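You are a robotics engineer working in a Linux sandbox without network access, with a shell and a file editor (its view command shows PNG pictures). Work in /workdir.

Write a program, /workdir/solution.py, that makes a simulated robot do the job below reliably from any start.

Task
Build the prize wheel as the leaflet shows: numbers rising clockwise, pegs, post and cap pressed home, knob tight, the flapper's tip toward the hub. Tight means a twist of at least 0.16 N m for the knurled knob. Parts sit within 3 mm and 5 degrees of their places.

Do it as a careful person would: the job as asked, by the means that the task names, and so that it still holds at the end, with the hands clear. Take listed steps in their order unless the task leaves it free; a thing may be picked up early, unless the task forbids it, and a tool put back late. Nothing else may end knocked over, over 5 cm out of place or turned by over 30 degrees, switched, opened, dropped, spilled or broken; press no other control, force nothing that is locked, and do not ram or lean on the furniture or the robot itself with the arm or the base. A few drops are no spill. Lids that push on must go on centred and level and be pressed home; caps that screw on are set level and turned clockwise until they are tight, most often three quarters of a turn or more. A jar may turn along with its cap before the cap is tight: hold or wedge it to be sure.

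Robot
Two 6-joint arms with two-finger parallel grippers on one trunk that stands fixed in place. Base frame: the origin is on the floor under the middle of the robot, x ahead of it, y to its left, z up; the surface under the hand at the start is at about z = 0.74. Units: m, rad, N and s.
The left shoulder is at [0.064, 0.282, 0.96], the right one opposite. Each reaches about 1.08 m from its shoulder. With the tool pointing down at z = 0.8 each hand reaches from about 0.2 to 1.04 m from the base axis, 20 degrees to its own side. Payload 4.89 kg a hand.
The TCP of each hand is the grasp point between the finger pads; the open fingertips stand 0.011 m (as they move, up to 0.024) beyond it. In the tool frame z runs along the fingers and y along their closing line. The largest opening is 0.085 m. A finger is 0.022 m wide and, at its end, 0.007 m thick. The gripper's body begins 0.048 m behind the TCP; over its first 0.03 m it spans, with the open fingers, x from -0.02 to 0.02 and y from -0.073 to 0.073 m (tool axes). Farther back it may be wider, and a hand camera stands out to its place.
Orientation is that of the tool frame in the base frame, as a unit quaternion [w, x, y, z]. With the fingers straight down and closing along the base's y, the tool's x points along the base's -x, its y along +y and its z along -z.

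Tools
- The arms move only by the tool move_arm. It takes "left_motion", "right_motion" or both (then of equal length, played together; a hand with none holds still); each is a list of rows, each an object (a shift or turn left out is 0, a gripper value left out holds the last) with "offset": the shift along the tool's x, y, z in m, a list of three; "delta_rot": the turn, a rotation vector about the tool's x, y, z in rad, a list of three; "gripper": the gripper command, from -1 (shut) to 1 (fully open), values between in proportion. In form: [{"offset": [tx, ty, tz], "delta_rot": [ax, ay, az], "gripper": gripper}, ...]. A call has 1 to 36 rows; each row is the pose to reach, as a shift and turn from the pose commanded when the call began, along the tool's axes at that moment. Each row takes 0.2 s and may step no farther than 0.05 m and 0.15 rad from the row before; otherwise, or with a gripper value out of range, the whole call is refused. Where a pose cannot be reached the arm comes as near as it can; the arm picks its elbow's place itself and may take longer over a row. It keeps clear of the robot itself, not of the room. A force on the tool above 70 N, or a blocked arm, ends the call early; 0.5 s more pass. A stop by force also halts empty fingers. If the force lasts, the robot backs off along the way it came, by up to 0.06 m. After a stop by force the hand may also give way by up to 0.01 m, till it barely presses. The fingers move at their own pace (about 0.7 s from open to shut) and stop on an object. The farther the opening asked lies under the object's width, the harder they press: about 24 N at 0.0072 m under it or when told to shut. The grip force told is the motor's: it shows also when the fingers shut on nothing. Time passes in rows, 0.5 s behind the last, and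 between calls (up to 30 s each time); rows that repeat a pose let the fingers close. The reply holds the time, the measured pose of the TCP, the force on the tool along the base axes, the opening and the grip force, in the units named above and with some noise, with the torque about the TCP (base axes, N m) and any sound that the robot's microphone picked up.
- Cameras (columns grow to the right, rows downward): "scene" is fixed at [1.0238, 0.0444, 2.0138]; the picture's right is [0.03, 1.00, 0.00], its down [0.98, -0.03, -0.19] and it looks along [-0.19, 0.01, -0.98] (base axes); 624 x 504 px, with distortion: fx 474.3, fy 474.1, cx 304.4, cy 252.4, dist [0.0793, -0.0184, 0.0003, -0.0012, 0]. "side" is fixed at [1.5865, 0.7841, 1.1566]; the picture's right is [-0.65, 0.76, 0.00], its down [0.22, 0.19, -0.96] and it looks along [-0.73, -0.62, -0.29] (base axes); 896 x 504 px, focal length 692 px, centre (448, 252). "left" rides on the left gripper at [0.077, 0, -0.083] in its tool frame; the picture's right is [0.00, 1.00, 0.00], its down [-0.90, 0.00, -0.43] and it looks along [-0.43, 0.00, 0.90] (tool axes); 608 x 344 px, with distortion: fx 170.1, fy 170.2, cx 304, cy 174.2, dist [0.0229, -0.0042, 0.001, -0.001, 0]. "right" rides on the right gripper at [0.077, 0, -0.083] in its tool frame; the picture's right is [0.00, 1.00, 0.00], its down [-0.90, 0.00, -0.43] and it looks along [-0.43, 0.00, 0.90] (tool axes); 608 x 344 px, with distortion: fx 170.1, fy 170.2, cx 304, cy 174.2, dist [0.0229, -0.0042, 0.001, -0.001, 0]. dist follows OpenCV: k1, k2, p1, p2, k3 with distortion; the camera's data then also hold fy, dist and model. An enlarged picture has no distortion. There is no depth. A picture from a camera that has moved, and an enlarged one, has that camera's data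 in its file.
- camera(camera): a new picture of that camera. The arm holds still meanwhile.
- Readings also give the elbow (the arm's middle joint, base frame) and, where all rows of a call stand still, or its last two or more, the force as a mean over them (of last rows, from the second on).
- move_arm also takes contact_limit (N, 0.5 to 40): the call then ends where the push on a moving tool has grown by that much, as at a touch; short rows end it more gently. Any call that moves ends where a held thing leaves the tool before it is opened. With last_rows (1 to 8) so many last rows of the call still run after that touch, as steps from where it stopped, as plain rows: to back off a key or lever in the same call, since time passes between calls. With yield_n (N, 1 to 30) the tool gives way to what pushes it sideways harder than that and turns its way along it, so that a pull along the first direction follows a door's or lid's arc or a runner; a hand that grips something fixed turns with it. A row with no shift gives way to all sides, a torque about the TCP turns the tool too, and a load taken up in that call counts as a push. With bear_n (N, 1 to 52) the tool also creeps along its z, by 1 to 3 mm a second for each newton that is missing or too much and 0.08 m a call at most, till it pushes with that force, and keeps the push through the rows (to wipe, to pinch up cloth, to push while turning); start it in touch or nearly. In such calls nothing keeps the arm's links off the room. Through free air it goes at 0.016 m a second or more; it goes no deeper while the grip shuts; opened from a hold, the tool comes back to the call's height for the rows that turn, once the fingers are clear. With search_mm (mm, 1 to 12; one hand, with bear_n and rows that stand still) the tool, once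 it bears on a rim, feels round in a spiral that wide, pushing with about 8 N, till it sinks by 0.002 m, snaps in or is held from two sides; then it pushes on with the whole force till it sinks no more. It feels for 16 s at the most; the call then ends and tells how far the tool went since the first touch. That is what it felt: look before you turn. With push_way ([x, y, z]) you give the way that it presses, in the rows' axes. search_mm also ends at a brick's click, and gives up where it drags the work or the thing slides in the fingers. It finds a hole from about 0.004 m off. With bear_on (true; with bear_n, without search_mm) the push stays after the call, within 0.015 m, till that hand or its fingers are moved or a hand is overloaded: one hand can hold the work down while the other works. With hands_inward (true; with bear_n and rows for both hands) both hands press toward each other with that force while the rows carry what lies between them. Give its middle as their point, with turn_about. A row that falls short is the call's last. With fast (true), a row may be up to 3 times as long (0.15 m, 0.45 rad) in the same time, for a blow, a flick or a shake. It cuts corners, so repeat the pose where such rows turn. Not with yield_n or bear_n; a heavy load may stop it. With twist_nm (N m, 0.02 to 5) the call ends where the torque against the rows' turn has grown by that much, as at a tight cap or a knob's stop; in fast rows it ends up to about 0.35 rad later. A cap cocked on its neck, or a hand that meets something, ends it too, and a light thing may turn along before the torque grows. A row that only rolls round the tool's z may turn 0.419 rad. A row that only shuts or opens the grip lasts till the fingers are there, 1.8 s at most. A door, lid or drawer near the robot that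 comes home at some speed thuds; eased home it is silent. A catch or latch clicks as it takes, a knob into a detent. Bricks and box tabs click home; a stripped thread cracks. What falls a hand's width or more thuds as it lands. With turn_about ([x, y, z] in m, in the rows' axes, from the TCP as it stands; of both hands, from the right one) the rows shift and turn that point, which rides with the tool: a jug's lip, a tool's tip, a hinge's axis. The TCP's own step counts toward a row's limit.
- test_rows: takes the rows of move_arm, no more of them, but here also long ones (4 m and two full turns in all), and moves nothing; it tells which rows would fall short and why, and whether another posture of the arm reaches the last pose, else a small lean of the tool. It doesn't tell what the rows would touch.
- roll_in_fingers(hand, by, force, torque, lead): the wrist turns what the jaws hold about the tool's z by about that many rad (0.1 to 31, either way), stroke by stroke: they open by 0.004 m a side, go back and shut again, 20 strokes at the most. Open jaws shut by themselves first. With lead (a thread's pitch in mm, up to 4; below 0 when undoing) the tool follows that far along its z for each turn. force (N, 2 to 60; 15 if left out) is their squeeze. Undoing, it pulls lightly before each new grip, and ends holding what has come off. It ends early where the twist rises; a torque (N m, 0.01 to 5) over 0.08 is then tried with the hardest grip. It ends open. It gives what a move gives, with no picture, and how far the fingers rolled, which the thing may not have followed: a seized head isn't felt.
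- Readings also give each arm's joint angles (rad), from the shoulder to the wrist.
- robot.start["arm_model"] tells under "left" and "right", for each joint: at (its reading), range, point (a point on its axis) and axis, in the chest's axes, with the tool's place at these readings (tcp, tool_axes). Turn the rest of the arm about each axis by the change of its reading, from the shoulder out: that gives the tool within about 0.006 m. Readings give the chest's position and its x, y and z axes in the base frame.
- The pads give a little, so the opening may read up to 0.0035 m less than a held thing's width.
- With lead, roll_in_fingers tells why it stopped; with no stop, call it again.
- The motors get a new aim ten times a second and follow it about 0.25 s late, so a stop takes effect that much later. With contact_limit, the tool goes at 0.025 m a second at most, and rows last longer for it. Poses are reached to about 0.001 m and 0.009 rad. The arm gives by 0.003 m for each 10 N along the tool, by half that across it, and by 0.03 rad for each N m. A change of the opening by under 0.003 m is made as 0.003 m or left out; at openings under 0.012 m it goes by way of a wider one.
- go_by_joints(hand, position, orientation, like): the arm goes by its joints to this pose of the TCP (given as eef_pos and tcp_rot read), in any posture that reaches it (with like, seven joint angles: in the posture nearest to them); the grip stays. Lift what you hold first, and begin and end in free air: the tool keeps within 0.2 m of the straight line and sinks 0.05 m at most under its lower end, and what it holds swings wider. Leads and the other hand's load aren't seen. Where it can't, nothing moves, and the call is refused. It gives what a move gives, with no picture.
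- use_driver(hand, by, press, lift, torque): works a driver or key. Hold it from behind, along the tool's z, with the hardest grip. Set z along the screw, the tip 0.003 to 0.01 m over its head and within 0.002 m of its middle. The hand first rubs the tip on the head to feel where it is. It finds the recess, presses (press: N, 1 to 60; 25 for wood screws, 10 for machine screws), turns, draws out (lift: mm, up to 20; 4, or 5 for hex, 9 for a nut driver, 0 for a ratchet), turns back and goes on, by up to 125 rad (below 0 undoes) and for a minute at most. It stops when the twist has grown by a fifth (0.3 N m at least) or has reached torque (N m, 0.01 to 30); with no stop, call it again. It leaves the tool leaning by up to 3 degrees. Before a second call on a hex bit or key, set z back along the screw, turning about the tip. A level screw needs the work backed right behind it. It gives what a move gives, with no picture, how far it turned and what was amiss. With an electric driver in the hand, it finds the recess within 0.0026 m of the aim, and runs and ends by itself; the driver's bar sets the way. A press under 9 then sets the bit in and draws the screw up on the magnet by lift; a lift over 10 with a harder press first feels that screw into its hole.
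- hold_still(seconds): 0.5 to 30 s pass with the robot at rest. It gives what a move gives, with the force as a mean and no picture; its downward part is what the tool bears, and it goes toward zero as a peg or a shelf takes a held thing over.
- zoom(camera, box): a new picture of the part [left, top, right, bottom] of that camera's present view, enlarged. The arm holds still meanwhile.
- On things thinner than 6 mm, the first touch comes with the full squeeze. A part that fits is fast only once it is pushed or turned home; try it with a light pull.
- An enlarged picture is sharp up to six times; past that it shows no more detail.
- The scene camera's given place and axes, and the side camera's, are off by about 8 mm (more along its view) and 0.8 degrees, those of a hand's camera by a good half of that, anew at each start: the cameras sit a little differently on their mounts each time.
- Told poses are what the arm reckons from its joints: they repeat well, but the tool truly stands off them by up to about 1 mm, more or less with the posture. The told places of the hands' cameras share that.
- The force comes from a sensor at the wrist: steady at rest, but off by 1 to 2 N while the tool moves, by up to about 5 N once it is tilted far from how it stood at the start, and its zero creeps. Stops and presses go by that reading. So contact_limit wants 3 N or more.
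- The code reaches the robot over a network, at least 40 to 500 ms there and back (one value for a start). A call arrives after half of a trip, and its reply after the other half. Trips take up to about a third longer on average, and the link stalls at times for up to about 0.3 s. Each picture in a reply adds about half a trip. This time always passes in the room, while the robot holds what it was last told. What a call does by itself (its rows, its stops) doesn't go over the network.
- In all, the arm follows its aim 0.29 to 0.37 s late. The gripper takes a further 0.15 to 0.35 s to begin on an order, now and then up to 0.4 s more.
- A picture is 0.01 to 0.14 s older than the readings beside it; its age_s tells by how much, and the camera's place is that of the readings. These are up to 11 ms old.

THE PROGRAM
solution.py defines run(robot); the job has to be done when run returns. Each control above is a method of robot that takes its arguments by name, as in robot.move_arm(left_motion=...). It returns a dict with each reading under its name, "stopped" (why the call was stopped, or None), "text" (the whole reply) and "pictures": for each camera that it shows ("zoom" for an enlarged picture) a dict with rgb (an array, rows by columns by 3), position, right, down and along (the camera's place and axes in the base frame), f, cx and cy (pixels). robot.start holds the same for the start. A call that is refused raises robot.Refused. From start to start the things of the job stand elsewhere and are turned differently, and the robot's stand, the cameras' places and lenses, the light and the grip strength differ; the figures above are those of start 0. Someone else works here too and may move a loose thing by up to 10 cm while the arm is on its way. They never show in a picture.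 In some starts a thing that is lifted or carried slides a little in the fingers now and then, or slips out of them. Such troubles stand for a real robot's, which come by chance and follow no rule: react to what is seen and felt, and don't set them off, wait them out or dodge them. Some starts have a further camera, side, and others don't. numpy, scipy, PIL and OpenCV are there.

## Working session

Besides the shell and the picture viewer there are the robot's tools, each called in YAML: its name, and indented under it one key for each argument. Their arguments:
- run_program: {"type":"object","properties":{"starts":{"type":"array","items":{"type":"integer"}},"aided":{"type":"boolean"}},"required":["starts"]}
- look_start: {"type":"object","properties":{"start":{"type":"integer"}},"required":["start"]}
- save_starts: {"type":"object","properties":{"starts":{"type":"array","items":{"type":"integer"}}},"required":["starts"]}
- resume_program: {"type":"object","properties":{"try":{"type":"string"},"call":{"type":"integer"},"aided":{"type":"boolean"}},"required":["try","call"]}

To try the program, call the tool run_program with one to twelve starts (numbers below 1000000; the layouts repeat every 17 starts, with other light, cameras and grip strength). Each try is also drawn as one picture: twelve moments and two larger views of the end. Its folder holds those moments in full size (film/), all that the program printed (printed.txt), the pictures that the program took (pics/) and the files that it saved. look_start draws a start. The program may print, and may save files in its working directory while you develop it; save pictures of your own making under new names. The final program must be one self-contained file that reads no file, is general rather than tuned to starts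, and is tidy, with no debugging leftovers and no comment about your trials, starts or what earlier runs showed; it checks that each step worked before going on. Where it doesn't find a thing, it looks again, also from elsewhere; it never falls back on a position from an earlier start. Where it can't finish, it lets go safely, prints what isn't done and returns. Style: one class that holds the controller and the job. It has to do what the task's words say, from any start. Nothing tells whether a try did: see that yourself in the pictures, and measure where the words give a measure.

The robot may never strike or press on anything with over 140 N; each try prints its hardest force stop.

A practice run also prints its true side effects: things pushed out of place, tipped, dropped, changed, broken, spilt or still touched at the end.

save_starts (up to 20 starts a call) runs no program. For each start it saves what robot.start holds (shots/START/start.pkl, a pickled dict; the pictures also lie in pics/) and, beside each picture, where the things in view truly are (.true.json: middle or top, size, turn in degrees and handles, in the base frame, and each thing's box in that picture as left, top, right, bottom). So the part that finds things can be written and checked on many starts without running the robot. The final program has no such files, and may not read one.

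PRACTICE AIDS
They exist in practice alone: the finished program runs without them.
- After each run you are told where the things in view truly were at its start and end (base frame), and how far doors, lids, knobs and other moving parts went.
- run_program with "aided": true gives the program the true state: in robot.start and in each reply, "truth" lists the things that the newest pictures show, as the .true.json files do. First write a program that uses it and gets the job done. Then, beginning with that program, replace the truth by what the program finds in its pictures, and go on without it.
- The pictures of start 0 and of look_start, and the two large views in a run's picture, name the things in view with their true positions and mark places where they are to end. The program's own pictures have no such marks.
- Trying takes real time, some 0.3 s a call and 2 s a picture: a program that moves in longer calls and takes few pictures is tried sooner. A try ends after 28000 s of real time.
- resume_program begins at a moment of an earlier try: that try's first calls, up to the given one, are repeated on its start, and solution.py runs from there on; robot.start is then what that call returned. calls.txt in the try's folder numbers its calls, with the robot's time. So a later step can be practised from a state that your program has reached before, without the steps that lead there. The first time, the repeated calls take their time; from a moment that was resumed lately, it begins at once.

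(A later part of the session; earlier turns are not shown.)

```bash
cd /workdir && cat src/f_find.py
```

```text
    # ------------------------------------------------------------ finding things on the table

    def chart(self, views, atop):
        """The table from above: each cell's colour against that of the bare table around it."""
        cells = np.c_[grid(*map(np.arange, CHART_SIZE)) * CELL + CHART_CORNER, np.full(np.prod(CHART_SIZE), CHART_LEVEL)]
        total = np.zeros((*CHART_SIZE, 4), np.float32)
        for view in views:
            pixels = self.project(view, cells).reshape(*CHART_SIZE, 2).astype(np.float32)
            weight = np.clip(np.minimum(pixels, view.size - 1 - pixels).min(-1), 0, 99).astype(np.float32)
            weight *= (view.f / norm(cells - view.pose[:3, 3]).reshape(CHART_SIZE) * MM) ** 4
            weight[self.shadow(view.arms, view.pose[:3, 3], 3)] = 0
            total += np.dstack([cv2.remap(view.rgb, pixels, None, cv2.INTER_LINEAR), weight > 0]) * weight[..., None]
        shown = total[..., 3] > 0
        light = np.log(np.maximum(total[..., :3], 1e-15) / np.maximum(total[..., 3:], 1e-12)) / GAMMA
        smooth = cv2.GaussianBlur(light, (0, 0), 0.8)
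        slope = np.hypot(cv2.Sobel(smooth, -1, 1, 0), cv2.Sobel(smooth, -1, 0, 1)).max(-1) / 8
        flat = cv2.morphologyEx(np.uint8(shown & (slope < 0.02)), cv2.MORPH_OPEN, np.ones((5, 5), np.uint8))
        limits = self.table if self.table is not None else self.extent(flat)
        top = ((cells[:, :2] >= limits[0]) & (cells[:, :2] < limits[1])).all(1).reshape(CHART_SIZE)
        bare = self.largest(flat & top)
        known = np.dstack([light, np.ones(CHART_SIZE, np.float32)]) * bare[..., None] + (0, 0, 0, 1e-9)
        around = cv2.GaussianBlur(known, (0, 0), 6) + 0.02 * cv2.GaussianBlur(known, (0, 0), 20) \
            + 1e-4 * known.mean((0, 1))
        return Record(tones=(light - around[..., :3] / around[..., 3:]) @ TONE_PLANES.T, free=top & shown,
                      views=views, limits=limits, atop=atop)

    def extent(self, flat):
        """The near and far corners of the table top, which is the largest wide patch of even colour."""
        bare = self.largest(cv2.morphologyEx(flat, cv2.MORPH_OPEN, np.ones((11, 11), np.uint8)))
        limits = [np.flatnonzero(count >= 0.25 * count.max())[[0, -1]] for count in (bare.sum(1), bare.sum(0))]
        return np.array(limits).T * CELL + CHART_CORNER

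    @staticmethod
    def largest(mask):
        _, labels, sizes, _ = cv2.connectedComponentsWithStats(np.uint8(mask), connectivity=4)
        return labels == 1 + np.r_[sizes[1:, cv2.CC_STAT_AREA], 0].argmax()

    @staticmethod
    def shadow(solids, eye, border=0):
        """The chart's cells that the solids cover, as seen from the eye."""
        mask = np.zeros(CHART_SIZE, np.uint8)
        for s in solids:
            rays = s.corners - eye
            flat = eye[:2] + rays[:, :2] * (eye[2] - CHART_LEVEL) / np.maximum(-rays[:, 2:], 0.01)
            cells = np.int32(np.round(8 * (flat - CHART_CORNER)[:, ::-1] / CELL))
            cv2.fillConvexPoly(mask, cv2.convexHull(np.ascontiguousarray(cells)), 1, shift=3)
        return cv2.dilate(mask, np.ones((2 * border + 1,) * 2, np.uint8)) > 0

    @staticmethod
    def likeness(tones, colour):
        middle, spread = COLOURS[colour]
        return np.float32(1 / (1 + (((tones - middle) / spread) ** 2).sum(-1) ** 2))

    def spots(self, chart, sort):
        """The free places whose colours best fill the sort's outline and end there: poses and merits."""
        like = self.likeness(chart.tones, sort.colour) * chart.free
        solids = placed(sort.body.solids, sort.rest)
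        half = int(sort.radius / CELL) + 6
        patch = cv2.boxFilter(like, -1, (half, half))
        rows, columns = np.nonzero(patch >= 0.2 * patch.max())
        first = np.maximum([rows.min() - half, columns.min() - half], 0)
        like, taken = (np.float32(a[first[0]:rows.max() + half, first[1]:columns.max() + half]) for a in (like, ~chart.free))
        best, angles = np.zeros_like(like), np.zeros_like(like)
        for spin in spins(sort.turns):
            inside = np.zeros((2 * half + 1,) * 2, np.uint8)
            for s in placed(solids, spin):
                cells = np.int32(np.round(8 * (s.corners[:, 1::-1] / CELL + half)))
                cv2.fillConvexPoly(inside, cv2.convexHull(np.ascontiguousarray(cells)), 1, shift=3)
            border = cv2.dilate(inside, np.ones((7, 7), np.uint8)) - inside
            kernel = np.float32(inside / inside.sum() - 0.7 * border / border.sum())
            merit = cv2.filter2D(like, -1, kernel, borderType=cv2.BORDER_CONSTANT) \
                - cv2.filter2D(taken, -1, np.float32(0.3 * border / border.sum()))
            angles[merit > best], best = heading(spin), np.maximum(merit, best)
        found = []
        while len(found) < (8 if sort.turns == 1 or sort is KINDS["rack"] else 3) and best.max() > 0.12:
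            _, merit, _, cell = cv2.minMaxLoc(best)
            place = shift(*(CHART_CORNER + (first + cell[::-1]) * CELL), TABLE)
            found.append((place @ turn(z=angles[cell[::-1]]) @ sort.rest, merit))
            cv2.circle(best, cell, half - 3, 0, -1)
        return found

    def spot_leaflet(self, chart):
        """The leaflet's foot is the straight edge that its bluish paper turns toward the base."""
        paper = np.uint8((chart.tones[..., 1:].sum(-1) < -0.06) & chart.free)
        for change, size in ((cv2.MORPH_OPEN, 2), (cv2.MORPH_CLOSE, 5)):
            paper = cv2.morphologyEx(paper, change, np.ones((size, size), np.uint8))
        outline = cv2.findContours(np.uint8(self.largest(paper)), cv2.RETR_EXTERNAL, cv2.CHAIN_APPROX_NONE)[0]
        points = np.vstack(outline or [np.zeros((1, 1, 2))])[:, 0, ::-1] * CELL + CHART_CORNER
        facing = np.arctan2(*(self.things["base"].T[:2, 3] - points.mean(0))[::-1])
        lines = []
        for angle in facing + span(40 * DEG, 0.5 * DEG):
            ahead = points @ polar(1, angle)
            lines += [(angle, points[np.abs(ahead - level) < 3 * MM]) for level in ahead.max() - np.arange(40) * CELL]
        angle, foot = max(lines, key=lambda line: len(line[1]))
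        middle = np.percentile(foot, (2, 98), axis=0).mean(0)
        return shift(*middle, TABLE) @ turn(z=angle) @ LEAN, len(foot) * CELL / 0.42

    def best_view(self, views, T, radius):
        """The most enlarged view that shows this much around T, else the one that shows the most."""
        def worth(view):
            pixel, scale = self.project(view, T[:3, 3]), view.f / norm(T[:3, 3] - view.pose[:3, 3])
            room = np.minimum(pixel, view.size - pixel).min() / scale
            return min(room, radius), round(np.log(scale), 1), room
        return max(views, key=worth)

    def settled(self, name, sort, T):
        """How a part comes to rest that is let down at T, on the table or on whatever other things are there."""
        spot = T @ inverse(sort.rest)
        spot = shift(*spot[:2, 3], TABLE) @ turn(z=heading(spot))
        points = carry(spot @ sort.rest, sort.body.edges[:, :3]) - spot[:3, 3]
        points = np.vstack([points * (share, share, 1) for share in (0.9, 0.6, 0.3)])
        under = [s for other, thing in self.things.items() if other != name for s in placed(thing.sort.body.solids, thing.T)]
        needed = heights(under, points[:, :2] + spot[:2, 3]) - points[:, 2]
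        slopes = grid(*[span(0.36, 0.02)] * 2)
        lifts = (needed - slopes @ points[:, :2].T).max(1)
        k = (lifts + 1 * MM * norm(slopes)).argmin()
        return nudged(spot, np.r_[0, 0, lifts[k] + 0.5 * MM, slopes[k, 1], -slopes[k, 0], 0]) @ sort.rest

    def raised(self, name, sort, T, eye):
        """The poses in which a part may rest on other things if, to the eye, it seems to lie on the table at T."""
        sight, found = (eye - T[:3, 3]) / (eye[2] - T[2, 3]), []
        for level in (15 * MM, 40 * MM, 60 * MM):
            for _ in range(2):
                there = self.settled(name, sort, shift(*level * sight) @ T)
                level = (there - T)[2, 3]
            if level < HIGHEST_PERCH and all(norm((there - other)[:3, 3]) > 2 * MM for other in found):
                found.append(there)
        return found

    def guesses(self, chart, name, sort):
        """Poses at which the chart may show a thing, with their merits."""
        if name == "leaflet":
            return [self.spot_leaflet(chart)]
        found = [(T, merit) for spot, merit in self.spots(chart, sort) for T in self.either_way(sort, spot)]
        if chart.atop:
            return [(T, merit) for spot, merit in found for T in self.raised(name, sort, spot, chart.views[0].pose[:3, 3])]
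        if sort is KINDS["post"] and "rack" in self.things:
            found += [(self.things["rack"].T @ shift(end * (POST_IN_RACK + off) * MM) @ sort.rest, 0.6)
                      for end, off in grid((-1, 1), span(15, 5))]
        return found

    @staticmethod
    def either_way(sort, T):
        """A pose and, for a part that lies on its side, the pose with the ends changed."""
        return T @ inverse(sort.rest) @ spins(2 if sort.lying else 1) @ sort.rest

    def find(self, chart, name, ghosts, lenience):
        """Looks for a thing in the free part of the chart, but not at the ghosts. Returns its pose, or None."""
        fits = [(1.35 - lenience, None)]
        for sort in self.sorts(name):
            for T, merit in self.guesses(chart, name, sort):
                view = self.best_view(chart.views, T, min(sort.radius, 0.06 if name == "rack" else 0.22))
                view.screens = self.solids(without=[name])
                slide = np.clip(0.15 * sort.radius, 3 * MM, 20 * MM)
                T, support = self.match(view, sort.body, T, slide, 0 if sort.turns == 1 else 2.5 / sort.turns)
                support += self.contrast(view, sort.body, T)
                self.note("find", name, merit, support, T)
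                small = min(17 * MM / sort.radius, 1)  # shadows pass for small things more easily
                if all(norm(ghost - T[:3, 3]) > 6 * MM for ghost in ghosts):
                    fits.append((support + 0.5 * merit - 0.35 * small, T))
        return max(fits, key=lambda fit: fit[0])[1]

    def strike_out(self, chart, name):
        """Takes a known thing off the chart. For a search atop things, cells of another colour stay."""
        thing = self.things[name]
        plain = not (chart.atop and thing.sort.colour) or self.likeness(chart.tones, thing.sort.colour) > 0.5
        for eye in {tuple(view.pose[:3, 3]) for view in chart.views}:
            chart.free &= ~(self.shadow(thing.solids, np.array(eye), 1) & plain)

    def chart_things(self, views, names, ghosts=(), lenience=0.0, atop=False):
        """Finds the named things, the large ones first, beside all others or atop them. Returns the chart."""
        chart = self.chart(views, atop)
        for name in names:
            self.things.pop(name, None)
        for name in self.things:
            self.strike_out(chart, name)
        for name in [name for name in KINDS if name in names]:
            T = self.find(chart, name, ghosts, lenience)
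            if T is not None:
                self.set_thing(name, T)
                self.strike_out(chart, name)
        return chart
```

```bash
cd /workdir && cat src/g_plan.py
```

```text
    # ------------------------------------------------------------ planning

    def seats(self, name):
        """The poses, in the frame of the thing that takes it, in which the part may be fitted."""
        host, seats = SEATS[name]
        if name in SEGMENTS[1:]:
            first = self.things[SEGMENTS[0]].seat
            seats = np.array([turn(z=-60 * DEG * SEGMENTS.index(name)) @ first])
        for peg in PEGS if name in PEGS else ():
            if self.fitted(peg):
                seats = seats[norm(seats[:, :3, 3] - self.things[peg].seat[:3, 3]) > 20 * MM]
        return host, seats

    def hold_costs(self, name, poses, solids, wanted=True):
        """For each hand, grasp and pose of the part, the effort of holding it there."""
        holds = self.things[name].sort.holds
        costs = np.full((2, len(holds), len(poses)), np.inf)
        for k, hand in enumerate(HANDS):
            for width in {hold.span for hold in holds}:
                chosen = np.flatnonzero(np.broadcast_to(wanted, costs.shape[:2])[k] & [hold.span == width for hold in holds])
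                if len(chosen):
                    tools = np.vstack([poses @ holds[g].tool for g in chosen])
                    costs[k, chosen] = self.effort(hand, tools, width + 6 * MM, solids).reshape(len(chosen), -1)
        return costs

    def takes(self, name, T, solids):
        """The alike poses of a part that rests at T, and the effort of taking it by each hand and grasp."""
        sort = self.things[name].sort
        poses = T @ ROUND if sort.turns == 1 else T[None]
        extra = [abs(hold.tilt) / (45 * DEG) * (0.9 if sort.rest[2, 2] > 0.5 else 0.1) + hold.rough for hold in sort.holds]
        return poses, self.hold_costs(name, poses, solids) + np.c_[extra]

    def fit_holds(self, name):
        """Which grasps will do for fitting a part. A leaning hand has to see the part from its side."""
        holds = self.things[name].sort.holds
        tools, fine = np.array([hold.tool for hold in holds]), np.array([not hold.rough for hold in holds])
        lean = np.arccos(-tools[:, 2, 2].clip(-1, 1))
        return fine & ((lean < 25 * DEG) | ((lean < 66 * DEG) & (tools[:, 2, 0] < 0)))

    def finishes(self, name, wanted):
        """For each hand and grasp the least effort of fitting the part, its seat, and by how much the
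        wheel has to be turned first."""
        host, seats = self.seats(name)
        wanted = wanted & self.fit_holds(name)
        start = self.things[host].T
        best = Record(cost=np.full(wanted.shape, np.inf), seat=np.zeros((*wanted.shape, 4, 4)), turn=np.zeros(wanted.shape))
        period = 360 if name in SEGMENTS[1:] or (name in PEGS and len(seats) < len(SEATS[name][1])) else 60
        for angle in wrap(np.arange(0, period if host == "wheel" else 1, 30) * DEG, period * DEG):
            self.move_thing(host, start @ turn(z=angle))
            costs = self.hold_costs(name, self.things[host].T @ seats, self.solids([name]), wanted)
            least = costs.min(2) + (angle != 0) * (TURN_COST + 0.1 * abs(angle))
            better = least < best.cost
            best.cost[better], best.seat[better], best.turn[better] = least[better], seats[costs.argmin(2)][better], angle
            if best.cost.min() < TURN_COST:
                break
        self.move_thing(host, start)
        return best

    def free_spots(self, name, lane=()):
        """Places on the table, handy for either arm or both, where the part is in nothing's way."""
        spots = grid(*[np.arange(low + 0.08, high - 0.08, 0.02) for low, high in self.table.T])
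        centres = np.c_[spots, np.full(len(spots), TABLE + 8 * MM)]
        solids = [*self.solids([name]), *placed(BUILT, self.things["base"].T), *lane]
        spare = gaps(solids, centres, np.full(len(spots), KINDS[name].radius), 0.06)
        remote = 0.3 * norm(spots - self.things["base"].T[:2, 3])
        awkward = np.array([np.abs(norm(spots - (SHOULDER * MIRROR[hand])[:2]) - 0.58) for hand in HANDS])
        chosen = []
        for demerit in np.repeat([awkward.max(0), *awkward], 4, 0):
            merit = np.where(spare > 15 * MM, 3 * spare - demerit - remote, -np.inf)
            for spot in chosen:
                merit[norm(spots - spot) < 0.07] = -np.inf
            if np.isfinite(merit.max()):
                chosen.append(spots[merit.argmax()])
        return chosen

    def plan(self, name, aside=False, lane=()):
        """The part's next move: into its seat, else to a place outside the lane from where it can get there.
        None if no hand can get at it."""
        sort, solids = self.things[name].sort, self.solids([name])
        poses, take = self.takes(name, self.things[name].T, solids)
        first = take.min(2)
        aside = aside or (self.perched(name) and (self.fitted("wheel") or name not in self.due()))

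        def move(costs, **rest):
            k, g = np.unravel_index(costs.argmin(), costs.shape)
            return Record(name=name, hand=HANDS[k], hold=sort.holds[g], part=poses[take[k, g].argmin()],
                          cost=costs[k, g], **{key: value[k, g] for key, value in rest.items()})

        best = self.plan_drag(name) if (first > DRAG_COST).all() else Record(cost=np.inf)
        if np.isfinite(first).any():
            last = np.where([self.fit_holds(name) | (sort.righted is not None)] * 2, 0, np.inf)
            if not aside and sort.righted is None:
                end = self.finishes(name, np.isfinite(first))
                best = min(best, move(first + end.cost, seat=end.seat, turn=end.turn), key=lambda move: move.cost)
                if best.cost < STAGE_COST + first.min() + 0.5:
                    return best
                last = self.finishes(name, np.ones(first.shape, bool)).cost
            handy = np.isfinite(first) & (first.argsort(1).argsort(1) < 10)
            for spot in self.free_spots(name, lane) if sort is not KINDS["post"] else ():
                poses_there = shift(*spot, TABLE) @ spins(12) @ (sort.rest if sort.righted is None else sort.righted)
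                there = self.hold_costs(name, poses_there, [*solids, *lane], handy | np.isfinite(last))
                onward = (there + last[..., None]).min((0, 1))
                costs = first[..., None] + there + (onward.min() if sort.turns == 1 else onward) + STAGE_COST
                if costs.min() < best.cost:
                    best = move(costs.min(2), place=poses_there[costs.argmin(2)])
        return best if np.isfinite(best.cost) else None

    def drag_tips(self, name):
        """Poses of the shut hand with its fingertips on a part's top, and how ill each suits a pull."""
        corners = carry(self.things[name].T, KINDS[name].corners)
        face = corners[corners[:, 2] > corners[:, 2].max() - 0.5 * MM]
        middle, height = (face.min(0) + face.max(0)) / 2, face[0, 2] - TABLE
        outward = face[np.unique((face[:, :2] @ polar(1, np.arange(8) * 45 * DEG).T).argmax(0))] - middle
        offsets = np.vstack([np.zeros(3), 0.8 * outward if KINDS[name].radius > 2 * height else np.zeros((0, 3))])
        tips = [(shift(*middle + offset) @ ROUND @ DOWN @ turn(y=tilt) @ shift(PAD_HALF * np.sign(tilt), 0, -fingertip(0)),
                 np.full(len(ROUND), 40 * norm(offset) + 0.3 * abs(tilt)))
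                for offset in offsets for tilt in np.outer((-1, 1), (0, 25, 36, 47, 56)).ravel()[1:] * DEG]
        return map(np.concatenate, zip(*tips))

    def plan_drag(self, name):
        """How a fingertip can pull a part over the table to where a hand can take it, or nearer to that."""
        sort, T, solids = self.things[name].sort, self.things[name].T, self.solids([name])
        best = Record(cost=np.inf)
        if not len(sort.pulls):
            return best
        tips, demerits = self.drag_tips(name)
        options = [(cost, hand, k) for hand in HANDS for cost, k in
                   sorted(zip(self.effort(hand, tips, 0, solids) + demerits, range(len(tips))))[:6] if np.isfinite(cost)]
        rim = carry(T, sort.body.edges[::len(sort.body.edges) // 40 + 1, :3])
        for length, angle in grid((0.025, 0.045, 0.07, 0.1, 0.14, 0.18), heading(T @ inverse(sort.rest)) + sort.pulls) if options else ():
            steps = np.array([shift(*polar(share * length, angle)) for share in np.linspace(0, 1, 13)[1:]])
            there = steps[-1] @ T
            swept = np.vstack([carry(step, rim) for step in steps])
            room = gaps(solids, swept, np.zeros(len(swept)), 12 * MM).reshape(len(steps), -1).min(1)
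            inside = (there[:2, 3] > self.table[0] + 0.06).all() and (there[:2, 3] < self.table[1] - 0.06).all()
            if not inside or (room < np.minimum(room[0], 6 * MM)).any() or room[0] < 0:
                continue
            far = min(norm(there[:2, 3] - (SHOULDER * MIRROR[hand])[:2]) for hand in HANDS)
            cost = DRAG_COST + 6 * length + self.takes(name, there, solids)[1].min(initial=20 * max(far, 0.8))
            for start, hand, k in options:
                if cost + start < best.cost:
                    total = cost + max(start, self.effort(hand, steps[2::3] @ tips[k], 0, solids).max())
                    if total < best.cost:
                        best = Record(name=name, hand=hand, tool=tips[k], step=steps[-1], cost=total)
        return best

    def reach_cost(self, name, step=(0, 0, 0)):
        """The least effort of getting a part away from where it lies, once the leaflet is slid by a step."""
        leaflet = self.things["leaflet"].T
        self.set_thing("leaflet", shift(*step) @ leaflet)
        cost = self.takes(name, self.things[name].T, self.solids([name]))[1].min(initial=np.inf)
        if cost > DRAG_COST:
            cost = min(cost, self.plan_drag(name).cost)
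        self.set_thing("leaflet", leaflet)
        return cost

    def plan_shove(self, step):
        """How a hand can slide the leaflet by a step, the lane that it sweeps, and the things that lie in that."""
        leaflet = self.things["leaflet"]
        corners = carry(leaflet.T, leaflet.sort.corners)
        lane, blockers = [solid(np.vstack([corners, corners + step]), 3)], []
        for name, thing in self.things.items():
            points = np.vstack([carry(thing.T, thing.sort.body.edges[:, :3]), *[s.corners for s in thing.solids]])
            now, then = (gaps(solids, points, np.zeros(len(points)), 6 * MM).min() for solids in (leaflet.solids, lane))
            if name != "leaflet" and then < now - 1 * MM:
                blockers.append(name)
        costs = np.max([[self.effort(hand, shift(*share * step) @ leaflet.T @ PINCH.tools, PINCH.span, self.solids(["leaflet"]))
                         for hand in HANDS] for share in (0, 0.5, 1)], 0)
        k, g = np.unravel_index(costs.argmin(), costs.shape)
        across = corners[:, 1] + step[1]
        able = set(blockers) <= set(self.loose()) and self.table[0, 1] < across.min() and across.max() < self.table[1, 1]
        return Record(name="leaflet", hand=HANDS[k], tool=leaflet.T @ PINCH.tools[g], step=step, lane=lane, blockers=blockers,
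                      cost=costs[k, g] + 4 * norm(step) + STAGE_COST * len(blockers) if able else np.inf)

    def plan_room(self, name):
        """The next move toward sliding the leaflet out of a part's way. None if that gains nothing."""
        best, least = None, self.reach_cost(name) - SHOVE_COST if "leaflet" in self.things else 0
        shoves = [self.plan_shove(length * self.things["leaflet"].T[:3, 1]) for length in span(0.32, 0.04) if length and least > 0]
        for shove in sorted(shoves, key=lambda shove: shove.cost):
            if shove.cost < least and name not in shove.blockers:
                cost = shove.cost + self.reach_cost(name, shove.step)
                moves = [self.plan(other, True, shove.lane) for other in shove.blockers if cost < least] + [shove]
                if cost < least and all(moves):
                    best, least = moves[0], cost
        return best

    def leaflet_aside(self):
        return self.leaflet_place is not None and bool(norm((self.leaflet_place - self.things["leaflet"].T)[:2, 3]) > 12 * MM)

    def plan_return(self):
        """The move that fetches a part which the leaflet would block in its place, else the one that puts it back."""
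        shove = self.plan_shove((self.leaflet_place - self.things["leaflet"].T)[:3, 3] * (1, 1, 0))
        for name in self.loose():
            then = self.reach_cost(name, shove.step)
            if name in shove.blockers or (then > SHOVE_COST and then > SHOVE_COST + self.reach_cost(name)):
                move = self.plan(name, True, shove.lane) or (name in self.due() and self.plan(name, False, shove.lane))
                if move:
                    return move
        return shove if np.isfinite(shove.cost) and not shove.blockers else None

    def in_the_way(self):
        """The loose parts that would be hard to take once the wheel is on the base."""
        wheel = placed(BUILT, self.things["base"].T)
        names, order = [], [name for name in sum(STEPS[2:], []) if name in self.things]
        for k, name in enumerate(order):
            T = self.things[name].T
            if gaps(wheel, T[None, :3, 3], np.array([KINDS[name].radius]), 1.0)[0] < 0.1 and name != "post":
                others = self.solids(["wheel", *order[:k + 1]])
                before, after = (self.takes(name, T, solids)[1].min(initial=np.inf) for solids in (others, others + wheel))
                if after > min(before + 0.7 + 0.4 * self.doubt, DRAG_COST + GRAZE_COST):
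                    names.append(name)
        return names

    def neighbours(self, name):
        """The loose parts next to a part, the nearest first."""
        apart = {other: gaps(self.things[other].solids, self.middle(name)[None], np.array([KINDS[name].radius]), 1.0)[0]
                 for other in self.loose() if other != name}
        return sorted((other for other in apart if apart[other] < 40 * MM), key=apart.get)

    def choose(self, names):
        """The next move toward fitting the easiest of some alike parts. None if no hand can get at them."""
        for name in self.in_the_way() if names == ["wheel"] else ():
            move = self.plan_room(name) or self.plan(name, aside=True)
            if move:
                return move
        moves = [move for move in map(self.plan, names) if move]
        if moves:
            move = min(moves, key=lambda move: move.cost)
            return self.plan_room(move.name) or move
        for name in names:
            move = self.plan_room(name)
            for other in self.neighbours(name):
                move = move or self.plan(other, aside=True)
            if move:
                return move
        return None
```

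```bash
cd /workdir && cat src/h_eye.py
```

```text
    # ------------------------------------------------------------ looking

    def snap(self, camera, box=None):
        reply = self.call("zoom", camera=camera, box=[float(b) for b in box]) if box else self.call("camera", camera=camera)
        view = self.view_of(reply["pictures"]["zoom" if box else camera])
        view.pose = view.told @ self.trim[camera]
        for hand in HANDS:
            view.arms += placed(fingers(self.width(hand)) if hand == camera else HAND, self.tool(hand))
        return view

    def look(self, camera, centre, radius):
        """An enlarged view of what lies within a radius of a point."""
        lens = self.lens[camera]
        lens.pose = (self.tool(camera) @ self.mount[camera] if camera in HANDS else lens.told) @ self.trim[camera]
        around = self.project(lens, centre + radius * bevels(1))
        share = np.clip((np.ptp(around, axis=0) / lens.size).max(), 1 / 6, 1)
        corner = np.clip((around.min(0) + around.max(0) - share * lens.size) / 2, 0, (1 - share) * lens.size)
        return self.snap(camera, [*corner, *(corner + share * lens.size)])

    def overview(self, camera):
        """A camera's whole view and enlarged parts of it."""
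        size = self.lens[camera].size
        return [self.snap(camera)] + [self.snap(camera, [*corner * size, *(corner + 0.4) * size])
                                      for corner in grid((0, 0.3, 0.6), (0, 0.3, 0.6))]

    def adjust(self, camera, views, found, spread):
        """Trims a camera so that all its views show the base at one pose. found: where each shows it now."""
        start, trim, amounts = self.things["base"].T, self.trim[camera], np.zeros(12)
        for reach in (30, 6, 4, 3, 2, 2):
            T, fits = nudged(start, (amounts * spread)[:6]), []
            for view, guess in zip(views, found or [T] * len(views)):
                rows, miss, weight = self.edge_rows(view, BASE, guess, 3 if found else reach)
                axes, lever = view.pose[:3, :3], guess[:3, 3] - view.pose[:3, 3]
                by_camera = -np.c_[rows[:, :3] @ axes, (rows[:, 3:] + np.cross(lever, rows[:, :3])) @ axes]
                fits.append((np.c_[rows, by_camera] * spread, miss + rows @ twist_between(T, guess), weight * 0.3))
            rows, miss, weight = map(np.concatenate, zip(*fits))
            amounts += self.robust_step(rows, miss, weight, amounts, reach)
            self.trim[camera], found = trim @ nudged(np.eye(4), (amounts * spread)[6:]), None
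            for view in views:
                view.pose = view.told @ self.trim[camera]
        self.set_thing("base", nudged(start, (amounts * spread)[:6]))
        support = np.mean((weight > 0) & (np.abs(miss) < 1.5)) if len(miss) else 0
        self.note("adjust", camera, support, twist_between(np.eye(4), self.trim[camera]) / MM, self.things["base"].T[:3, 3])
        if support < 0.4:
            raise Trouble(f"the {camera} camera doesn't show the base clearly")

    def vantages(self, hand, centre, distance, room):
        """Roomy poses of the tool from which its camera sees a point, the easiest first."""
        tools = np.array([shift(*centre) @ turn(z=yaw) @ DOWN @ turn(x=side) @ turn(y=tilt) @ shift(-0.03, 0, -distance)
                          for yaw, side, tilt in grid(np.arange(0, 360, 20), (-15, 0, 15), (-25, -12, 0, 15)) * DEG])
        joints = self.joints_for(hand, tools)
        free = self.room(hand, tools, hand_spheres(OPEN), self.solids(), 2 * room).min(1) > room
        cost = np.abs(joints[:, 5]) + np.abs(joints[:, 3:5] - (0, np.pi / 2)).sum(1)
        able = np.flatnonzero(free & self.in_range(joints) & (joints[:, 2] > 0.4) & (np.abs(joints[:, 5]) < 2))
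        return tools[able[cost[able].argsort()]]

    def calibrate(self, hand):
        """Finds how the hand's camera truly sits, from unlike views of the base."""
        tools = self.vantages(hand, self.things["base"].T[:3, 3] + 20 * MM * UP, 0.16, 40 * MM)
        if not len(tools):
            raise Trouble(f"the {hand} hand can't look at the base")
        chosen = [0]
        for _ in range(3):
            chosen.append(np.min([norm(rotvec(inverse(tools[k]) @ tools) * (2, 2, 1)) for k in chosen], 0).argmax())
        views, found = [], []
        for k in sorted(chosen, key=lambda k: self.joints_for(hand, tools[k])[5]):
            self.travel(hand, tools[k], OPEN)
            T = self.things["base"].T
            view = self.look(hand, carry(T, np.array([25, 0, 20]) * MM), 0.13)
            view.screens = self.solids(["base"])
            T = self.match(view, BASE, T, 15 * MM if views else 45 * MM, 0.1, 12)[0]
            T, support = self.refine([view], BASE, T, np.diag([8 * MM] * 3 + [0.02] * 3), (8, 6, 4, 3, 2))
            self.note("calibrate", hand, support, T[:3, 3])
            if support > 0.4:
                views.append(view)
                found.append(T)
                self.set_thing("base", shift(*T[:2, 3], TABLE) @ turn(z=heading(T)))
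        if len(views) < 3:
            raise Trouble(f"the {hand} camera doesn't find the base")
        self.adjust(hand, views, found, np.array([0.02, 0.02, 0, 0, 0, 0.1] + [5 * MM] * 3 + [0.01] * 3))

    def get_bearings(self):
        """Charts the table and brings all cameras into agreement about the base."""
        self.trim = dict.fromkeys(self.lens, np.eye(4))
        self.park()
        self.chart_things(self.overview("scene"), list(KINDS))
        for hand in HANDS:
            if "base" not in self.things:
                self.chart_things(self.overview(hand), self.missing(KINDS))
        if "base" not in self.things:
            raise Trouble("the base isn't to be seen")
        seen = self.things["base"].T
        for hand in HANDS:
            self.calibrate(hand)
        self.park()
        close = self.look("scene", carry(seen, np.array([25, 0, 20]) * MM), 0.13)
        close.screens = self.solids(["base"])
        seen = self.match(close, BASE, seen, 25 * MM, 0.1, 12)[0]
        seen = self.refine([close], BASE, seen, np.diag([0.01, 0.01, 0.03, 0, 0, 0.05]), (8, 6, 4, 3, 2))[0]
        self.adjust("scene", [close], [seen], np.array([0] * 6 + [8 * MM, 8 * MM, 25 * MM] + [0.015] * 3))
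        self.table = self.chart_things(self.overview("scene"), [name for name in KINDS if name != "base"]).limits
        self.seek()

    def missing(self, names):
        return [name for name in names if name not in self.things]

    def survey(self):
        """Finds the work and all loose parts anew."""
        self.park()
        self.find_work()
        if "leaflet" in self.things:
            self.locate(self.look("scene", self.middle("leaflet"), 0.3), "leaflet", 15 * MM, 50 * MM, 110 * MM)
        views = self.overview("scene")
        self.chart_things(views, [name for name in ("rack", *SEATS) if not self.fitted(name)], self.ghosts)
        self.seek()
        self.chart_things(views, self.missing(SEATS), self.ghosts, atop=True)
        if all(name not in self.things or self.fitted(name) for name in self.due()):
            self.chart_things(views, self.missing(self.due())[:1], self.ghosts, lenience=0.45, atop=self.doubt % 2 == 0)

    def find_work(self):
        """Follows the base, with all that is on it, if it has been pushed away."""
        top = "wheel" if self.fitted("wheel") else "base"
        T = self.things[top].T
        view = self.look("scene", T[:3, 3], 0.24)
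        view.screens = self.solids([top])
        found, support = self.match(view, KINDS[top].body, T, 0.11, steps=25)
        self.note("work", top, support, found)
        if support > 0.5 and norm((found - T)[:2, 3]) > 5 * MM:
            self.set_thing("base", shift(*(found - T)[:2, 3]) @ self.things["base"].T)
            view.screens = self.solids(["base"])
            self.set_thing("base", self.match(view, BASE, self.things["base"].T, 3 * MM, np.pi)[0])

    def look_down(self, centre, distance):
        """Brings the handier hand's camera over a point. Returns the hand, or None if none gets there."""
        for hand in sorted(HANDS, key=lambda hand: norm(self.tool(hand)[:3, 3] - centre)):
            tools = self.vantages(hand, centre, distance, 25 * MM)
            if len(tools):
                self.travel(hand, tools[self.chance.integers(min(len(tools), 1 + 8 * self.doubt))], OPEN)
                return hand
        return None

    def seek(self):
        """Looks for missing things with the hand cameras: from afar, from around the base, and in their seats."""
        base = self.things["base"].T
        for spot in (*HANDS, *carry(base, np.c_[polar(0.2, np.arange(4) * 90 * DEG), np.zeros(4)])):
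            if self.missing(KINDS):
                self.note("seek", self.missing(KINDS), spot)
                hand = spot if isinstance(spot, str) else self.look_down(spot, 0.2)
                if hand:
                    self.chart_things(self.overview(hand), self.missing(KINDS))
        for name in self.missing(self.due()):
            host, seats = self.seats(name)
            for seat in seats[::len(ROUND) if len(seats) >= len(ROUND) else 1]:
                hand = name not in self.things and self.look_down((self.things[host].T @ seat)[:3, 3], 0.12)
                if hand:
                    self.measure_seat(hand, name)
                    self.set_thing(name, self.things[host].T @ seat, seat)
                    if not self.sighted(hand, name, 0.65):
                        self.forget(name)

    def locate(self, view, name, *slides):
        """Measures a thing that stands near its recorded pose. Returns whether the view shows it there."""
        thing, body, perched = self.things[name], KINDS[name].body, self.perched(name)
        view.screens = self.solids([name])
        guesses = [(thing.sort, thing.T)]
        if thing.seat is None and (name in PEGS or len(self.sorts(name)) > 1):
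            spot = thing.T @ inverse(thing.sort.rest)
            spot[2, 3] = spot[2, 3] if perched else TABLE
            guesses += [(sort, spot @ spin @ sort.rest) for sort in self.sorts(name)
                        for spin in spins(4 if name in PEGS else sort.turns)]
        fits = [self.match(view, body, guess, slide, 0 if sort.turns == 1 or name == "rack" else 2.5 / sort.turns,
                           tries=4 if len(guesses) == 1 else 1) for sort, guess in guesses for slide in slides]
        T, support = self.best_fit(view, body, self.resting_fits(view, name, fits) if perched else fits)
        if name == "wheel":
            T = self.wheel_turn(view, T)
        elif name in FALLEN and self.sort_at(name, T).lying and not perched:
            T, support = self.best_fit(view, body, [self.match(view, body, guess, 5 * MM, 0.1, 10, tries=4)
                                                    for guess in self.either_way(self.sort_at(name, T), T)])
        if self.doubt and name in self.loose() and name in self.due():  # it may have fallen onto something
            T, support = self.best_fit(view, body, [(T, support), *self.leaning_fits(view, body, T, support + 0.12)])
        self.note("locate", name, support, T, view)
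        if support > 0.55:
            self.move_thing(name, T)
        return support > 0.55

    def resting_fits(self, view, name, rough):
        """Fits of a part as it would rest on other things, around the best rough fit of each sort."""
        body, fits = KINDS[name].body, []
        for sort in [KINDS[name], *FALLEN.get(name, ())]:
            alike = [fit for fit in rough if self.sort_at(name, fit[0]) is sort]
            for T in self.either_way(sort, self.best_fit(view, body, alike)[0]) if alike else ():
                fits += [self.match(view, body, self.settled(name, sort, shift(*off) @ T), 4 * MM, 0.1 * (sort.turns > 1))
                         for off in grid(*[span(4 * MM, 4 * MM)] * 2)]
        return fits

    def leaning_fits(self, view, body, T, least):
        """The fits higher up than T, at any lean, that have more than the least support."""
        freedom, reach = np.diag([5 * MM] * 3 + [0.1, 0.1, 0.05]), (16, 12, 8, 6, 4, 3, 2, 2)
        fits = [self.refine([view], body, self.match(view, body, shift(z=height * MM) @ T, 20 * MM)[0], freedom, reach)
                for height in (3, 8, 13, 18, 24)]
        return [fit for fit in fits if fit[1] > least and fit[0][2, 3] > T[2, 3] + 2.5 * MM]

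    def wheel_turn(self, view, T):
        """The wheel's pose, turned so that ribs, segments and holes lie as the view shows them."""
        riders = [name for name in SEGMENTS + PEGS if self.fitted(name)]
        view.screens = self.solids(["wheel", *riders])
        face = joined(RIBS, MOUTHS, *[moved(KINDS[name].body, self.things[name].seat) for name in riders])
        spin = np.diag([0.5 * MM, 0.5 * MM, 0, 0, 0, 0.02])
        for _ in range(2):
            T = self.sweep(view, face, T, grid(*[[0]] * 5, span(30 * DEG, 0.5 * DEG)), 1.5)[0]
            T = T @ turn(z=self.sectors_off(view, T) * 60 * DEG)
        T = self.refine([view], face, T, spin, (4, 3, 2))[0]
        return self.refine([view], shape([WHEEL.edges, MOUTHS.edges], WHEEL.cones, WHEEL.solids + face.solids), T, spin, (4, 3, 2))[0]

    def sectors_off(self, view, T):
        """By how many sectors the wheel is turned against T, as the segments' colours tell."""
        if not self.fitted(SEGMENTS[0]):
            return 0
        first = self.things[SEGMENTS[0]].seat @ shift(z=11 * MM)
        spots = np.array([carry(T @ spin @ first, grid((-18, 0, 18), (-18, 18), [0]) * MM) for spin in spins(6)])
        pixels = self.project(view, spots)
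        shown = (pixels > 0).all(-1) & (pixels < view.size).all(-1)
        shown &= ~hidden(view.arms + view.screens, spots.reshape(-1, 3), view.pose[:3, 3]).reshape(shown.shape)
        if shown.any(1).sum() < 3:
            return 0
        hues = (np.log(self.sample(view.rgb, pixels)) @ TONE_PLANES.T)[shown][:, 1:] / GAMMA
        colours = np.array([COLOURS[KINDS[name if self.fitted(name) else "wheel"].colour][0][1:] for name in SEGMENTS])
        expected = colours[(np.c_[:6] - np.nonzero(shown)[0]) % 6]
        strength = np.clip((hues * expected).sum(-1) / norm(expected) ** 2, 0.3, 1.5)  # glare makes colours pale
        misses = np.minimum(norm(hues - strength[..., None] * expected), 1).mean(1)
        return int(misses.argmin()) if misses.min() < misses[0] - 0.1 else 0

    def middle(self, name):
        return carry(self.things[name].T, KINDS[name].corners.mean(0))

    def measure(self, hand, name):
        """Measures a loose part and the things next to it."""
        sort, centre = self.things[name].sort, self.middle(name)
        view = self.look(hand, centre, sort.radius + 25 * MM)
        if not self.locate(view, name, 14 * MM):
            self.ghosts.append(self.things[name].T[:3, 3])
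            raise Trouble(f"the {name} isn't where it was")
        for other, thing in list(self.things.items()):
            near = gaps(thing.solids, centre[None], np.array([sort.radius]), 1.0)[0] < 25 * MM
            if near and other != name and thing.seat is None and other not in ("base", "leaflet", "post"):
                self.locate(view, other, 7 * MM)

    def measure_work(self, hand):
        """Measures where the base stands and how the wheel is turned on it."""
        base, top = self.things["base"].T, "wheel" if self.fitted("wheel") else "base"
        before, view = self.things[top].T, self.look(hand, carry(base, np.array([20, 0, 30]) * MM), 0.125)
        if not self.locate(view, top, 8 * MM):
            raise Trouble(f"the {top} isn't where it was")
        T = self.things[top].T
        sight = unit((T - view.pose)[:3, 3])
        farther = (T - before)[:2, 3] @ unit(sight[:2])
        if abs(farther) < 4 * MM:  # a grazing view tells little about small shifts along it
            T = shift(*-farther * max(0.9 - 1.8 * sight[2] ** 2, 0) * unit(sight[:2])) @ T
        off = (T - base)[:2, 3]
        if top == "wheel" and norm(off) > WHEEL_PLAY:
            self.set_thing("base", shift(*off - WHEEL_PLAY * unit(off)) @ base)
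        self.move_thing(top, T)
        if self.fitted(SEGMENTS[0]) and abs(heading(inverse(before) @ T)) > 20 * DEG:
            raise Trouble("the wheel has turned by itself")

    def measure_seat(self, hand, name):
        """Measures the place that a part goes to. The held wheel hides its own."""
        if name != "wheel":
            self.measure_work(hand)
        if name in MAST:
            base, arm, riders = self.things["base"].T, shift(SOCKET * MM), MAST[:MAST.index(name)]
            body = joined(BASE, *[moved(KINDS[rider].body, inverse(base) @ self.things[rider].T) for rider in riders])
            view = self.look(hand, carry(base @ arm, (40 if riders else 15) * MM * UP), 40 * MM)
            view.screens = self.solids(["base", *riders])
            T, support = self.match(view, body, base, 4 * MM, 0.1)
            self.note("socket", "base", support, T, view, (T @ arm - base @ arm)[:3, 3] / MM)
            if support > 0.55:
                socket = (T @ arm)[:3, 3]
                self.set_thing("base", shift(*socket) @ turn(z=np.arctan2(*(socket - base[:3, 3])[1::-1])) @ inverse(arm))

    def fit_load(self, view, tool):
        """The held part's pose. It may have slid or swung between the pads since it was last seen."""
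        body, T = KINDS[self.held.name].body, tool @ self.held.grip
        axes, pivot = tool[:3, :3].T, carry(tool, np.array([0, 0, fingertip(self.held.width) - 5 * MM]))
        moves = np.block([[axes, 0 * axes], [np.cross(axes, T[:3, 3] - pivot), axes]])
        blur = max(0.6 * MM * view.f / norm(pivot - view.pose[:3, 3]), 1.5)
        if self.held.name == "flapper":  # it is held by its round boss
            T = self.sweep(view, body, T, np.outer(span(0.4, 0.02), np.r_[0, 0, 0, T[:3, 2]]), 2 * blur)[0]
        fits = [(doubt, *self.refine([view], body, guess, moves * freedom)) for doubt, twists, freedom in SLIPS
                for guess in self.sweep(view, body, T, twists @ moves, blur)]
        vague = min(20 * MM / KINDS[self.held.name].radius, 1)  # a small part shows less of how it leans
        return max(fits, key=lambda fit: fit[2] - vague * fit[0] - 15 * norm((fit[1] - T)[:3, 3]))[1:]

    def measure_load(self):
        """Measures how the held part sits in the fingers."""
        hand, name = self.held.hand, self.held.name
        tool = self.tool(hand)
        view = self.look(hand, self.middle(name), 0.7 * KINDS[name].radius + 14 * MM)
        T, support = self.fit_load(view, tool)
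        self.note("load", name, support, T, view, twist_between(self.held.grip, inverse(tool) @ T) / MM)
        if support < 0.6:
            raise Trouble(f"the {name} doesn't sit in the fingers as it should")
        self.held.grip = inverse(tool) @ T
        self.set_thing(name, T)

    def sighted(self, hand, name, least):
        """Looks whether a part lies at its seat. A segment that lies awry there counts as loose again."""
        sort, T = KINDS[name], self.things[name].T
        view = self.look(hand, self.middle(name), sort.radius + 14 * MM)
        view.screens = self.solids([name])
        if name == "flapper":
            found, support = self.match(view, sort.body, T, 2 * MM, np.pi, 2)
        elif FITTINGS[name].home is None:
            found, support = self.match(view, sort.body, T, 6 * MM, 0.1 * (name in SEGMENTS))
        else:
            aside = span(2 * MM, 1 * MM)
            shifts = grid(aside, aside, np.arange(0, FITTINGS[name].entry, 0.5 * MM), [0], [0], [0])
            freedom = np.diag([1 * MM] * 3 + [0.03, 0.03, 0])
            found, support = self.best_fit(view, sort.body, [self.refine([view], sort.body, guess, freedom, (8, 6, 4, 3, 2))
                                                             for guess in self.sweep(view, sort.body, T, shifts, 3.0)])
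        off = twist_between(T, found)
        self.note("inspect", name, support, found, view, twist_between(np.eye(4), inverse(T) @ found) / MM)
        if support > least and name == "flapper":
            self.move_thing(name, T @ turn(z=off[5]))
        elif support > least and name in SEGMENTS and (norm(off[:2]) > 2 * MM or abs(off[5]) > 2.5 * DEG):
            self.set_thing(name, found)
        return support > least

    def review(self, names):
        """Takes a clear look at fitted parts. Those that aren't there count as missing."""
        hand = self.look_down(np.mean([self.middle(name) for name in names], 0), 0.12)
        if hand:
            self.measure_work(hand)
        for name in names:
            if not hand or not self.sighted(hand, name, 0.5):
                self.forget(name)

    def inspect(self, hand, name):
        """Makes sure that a part that was let go is at its seat."""
        self.measure_work(hand)
        if name != "wheel" and not self.sighted(hand, name, 0.6):
            self.review([name])
        if name not in self.things:
            raise Trouble(f"the {name} isn't in its seat")
```

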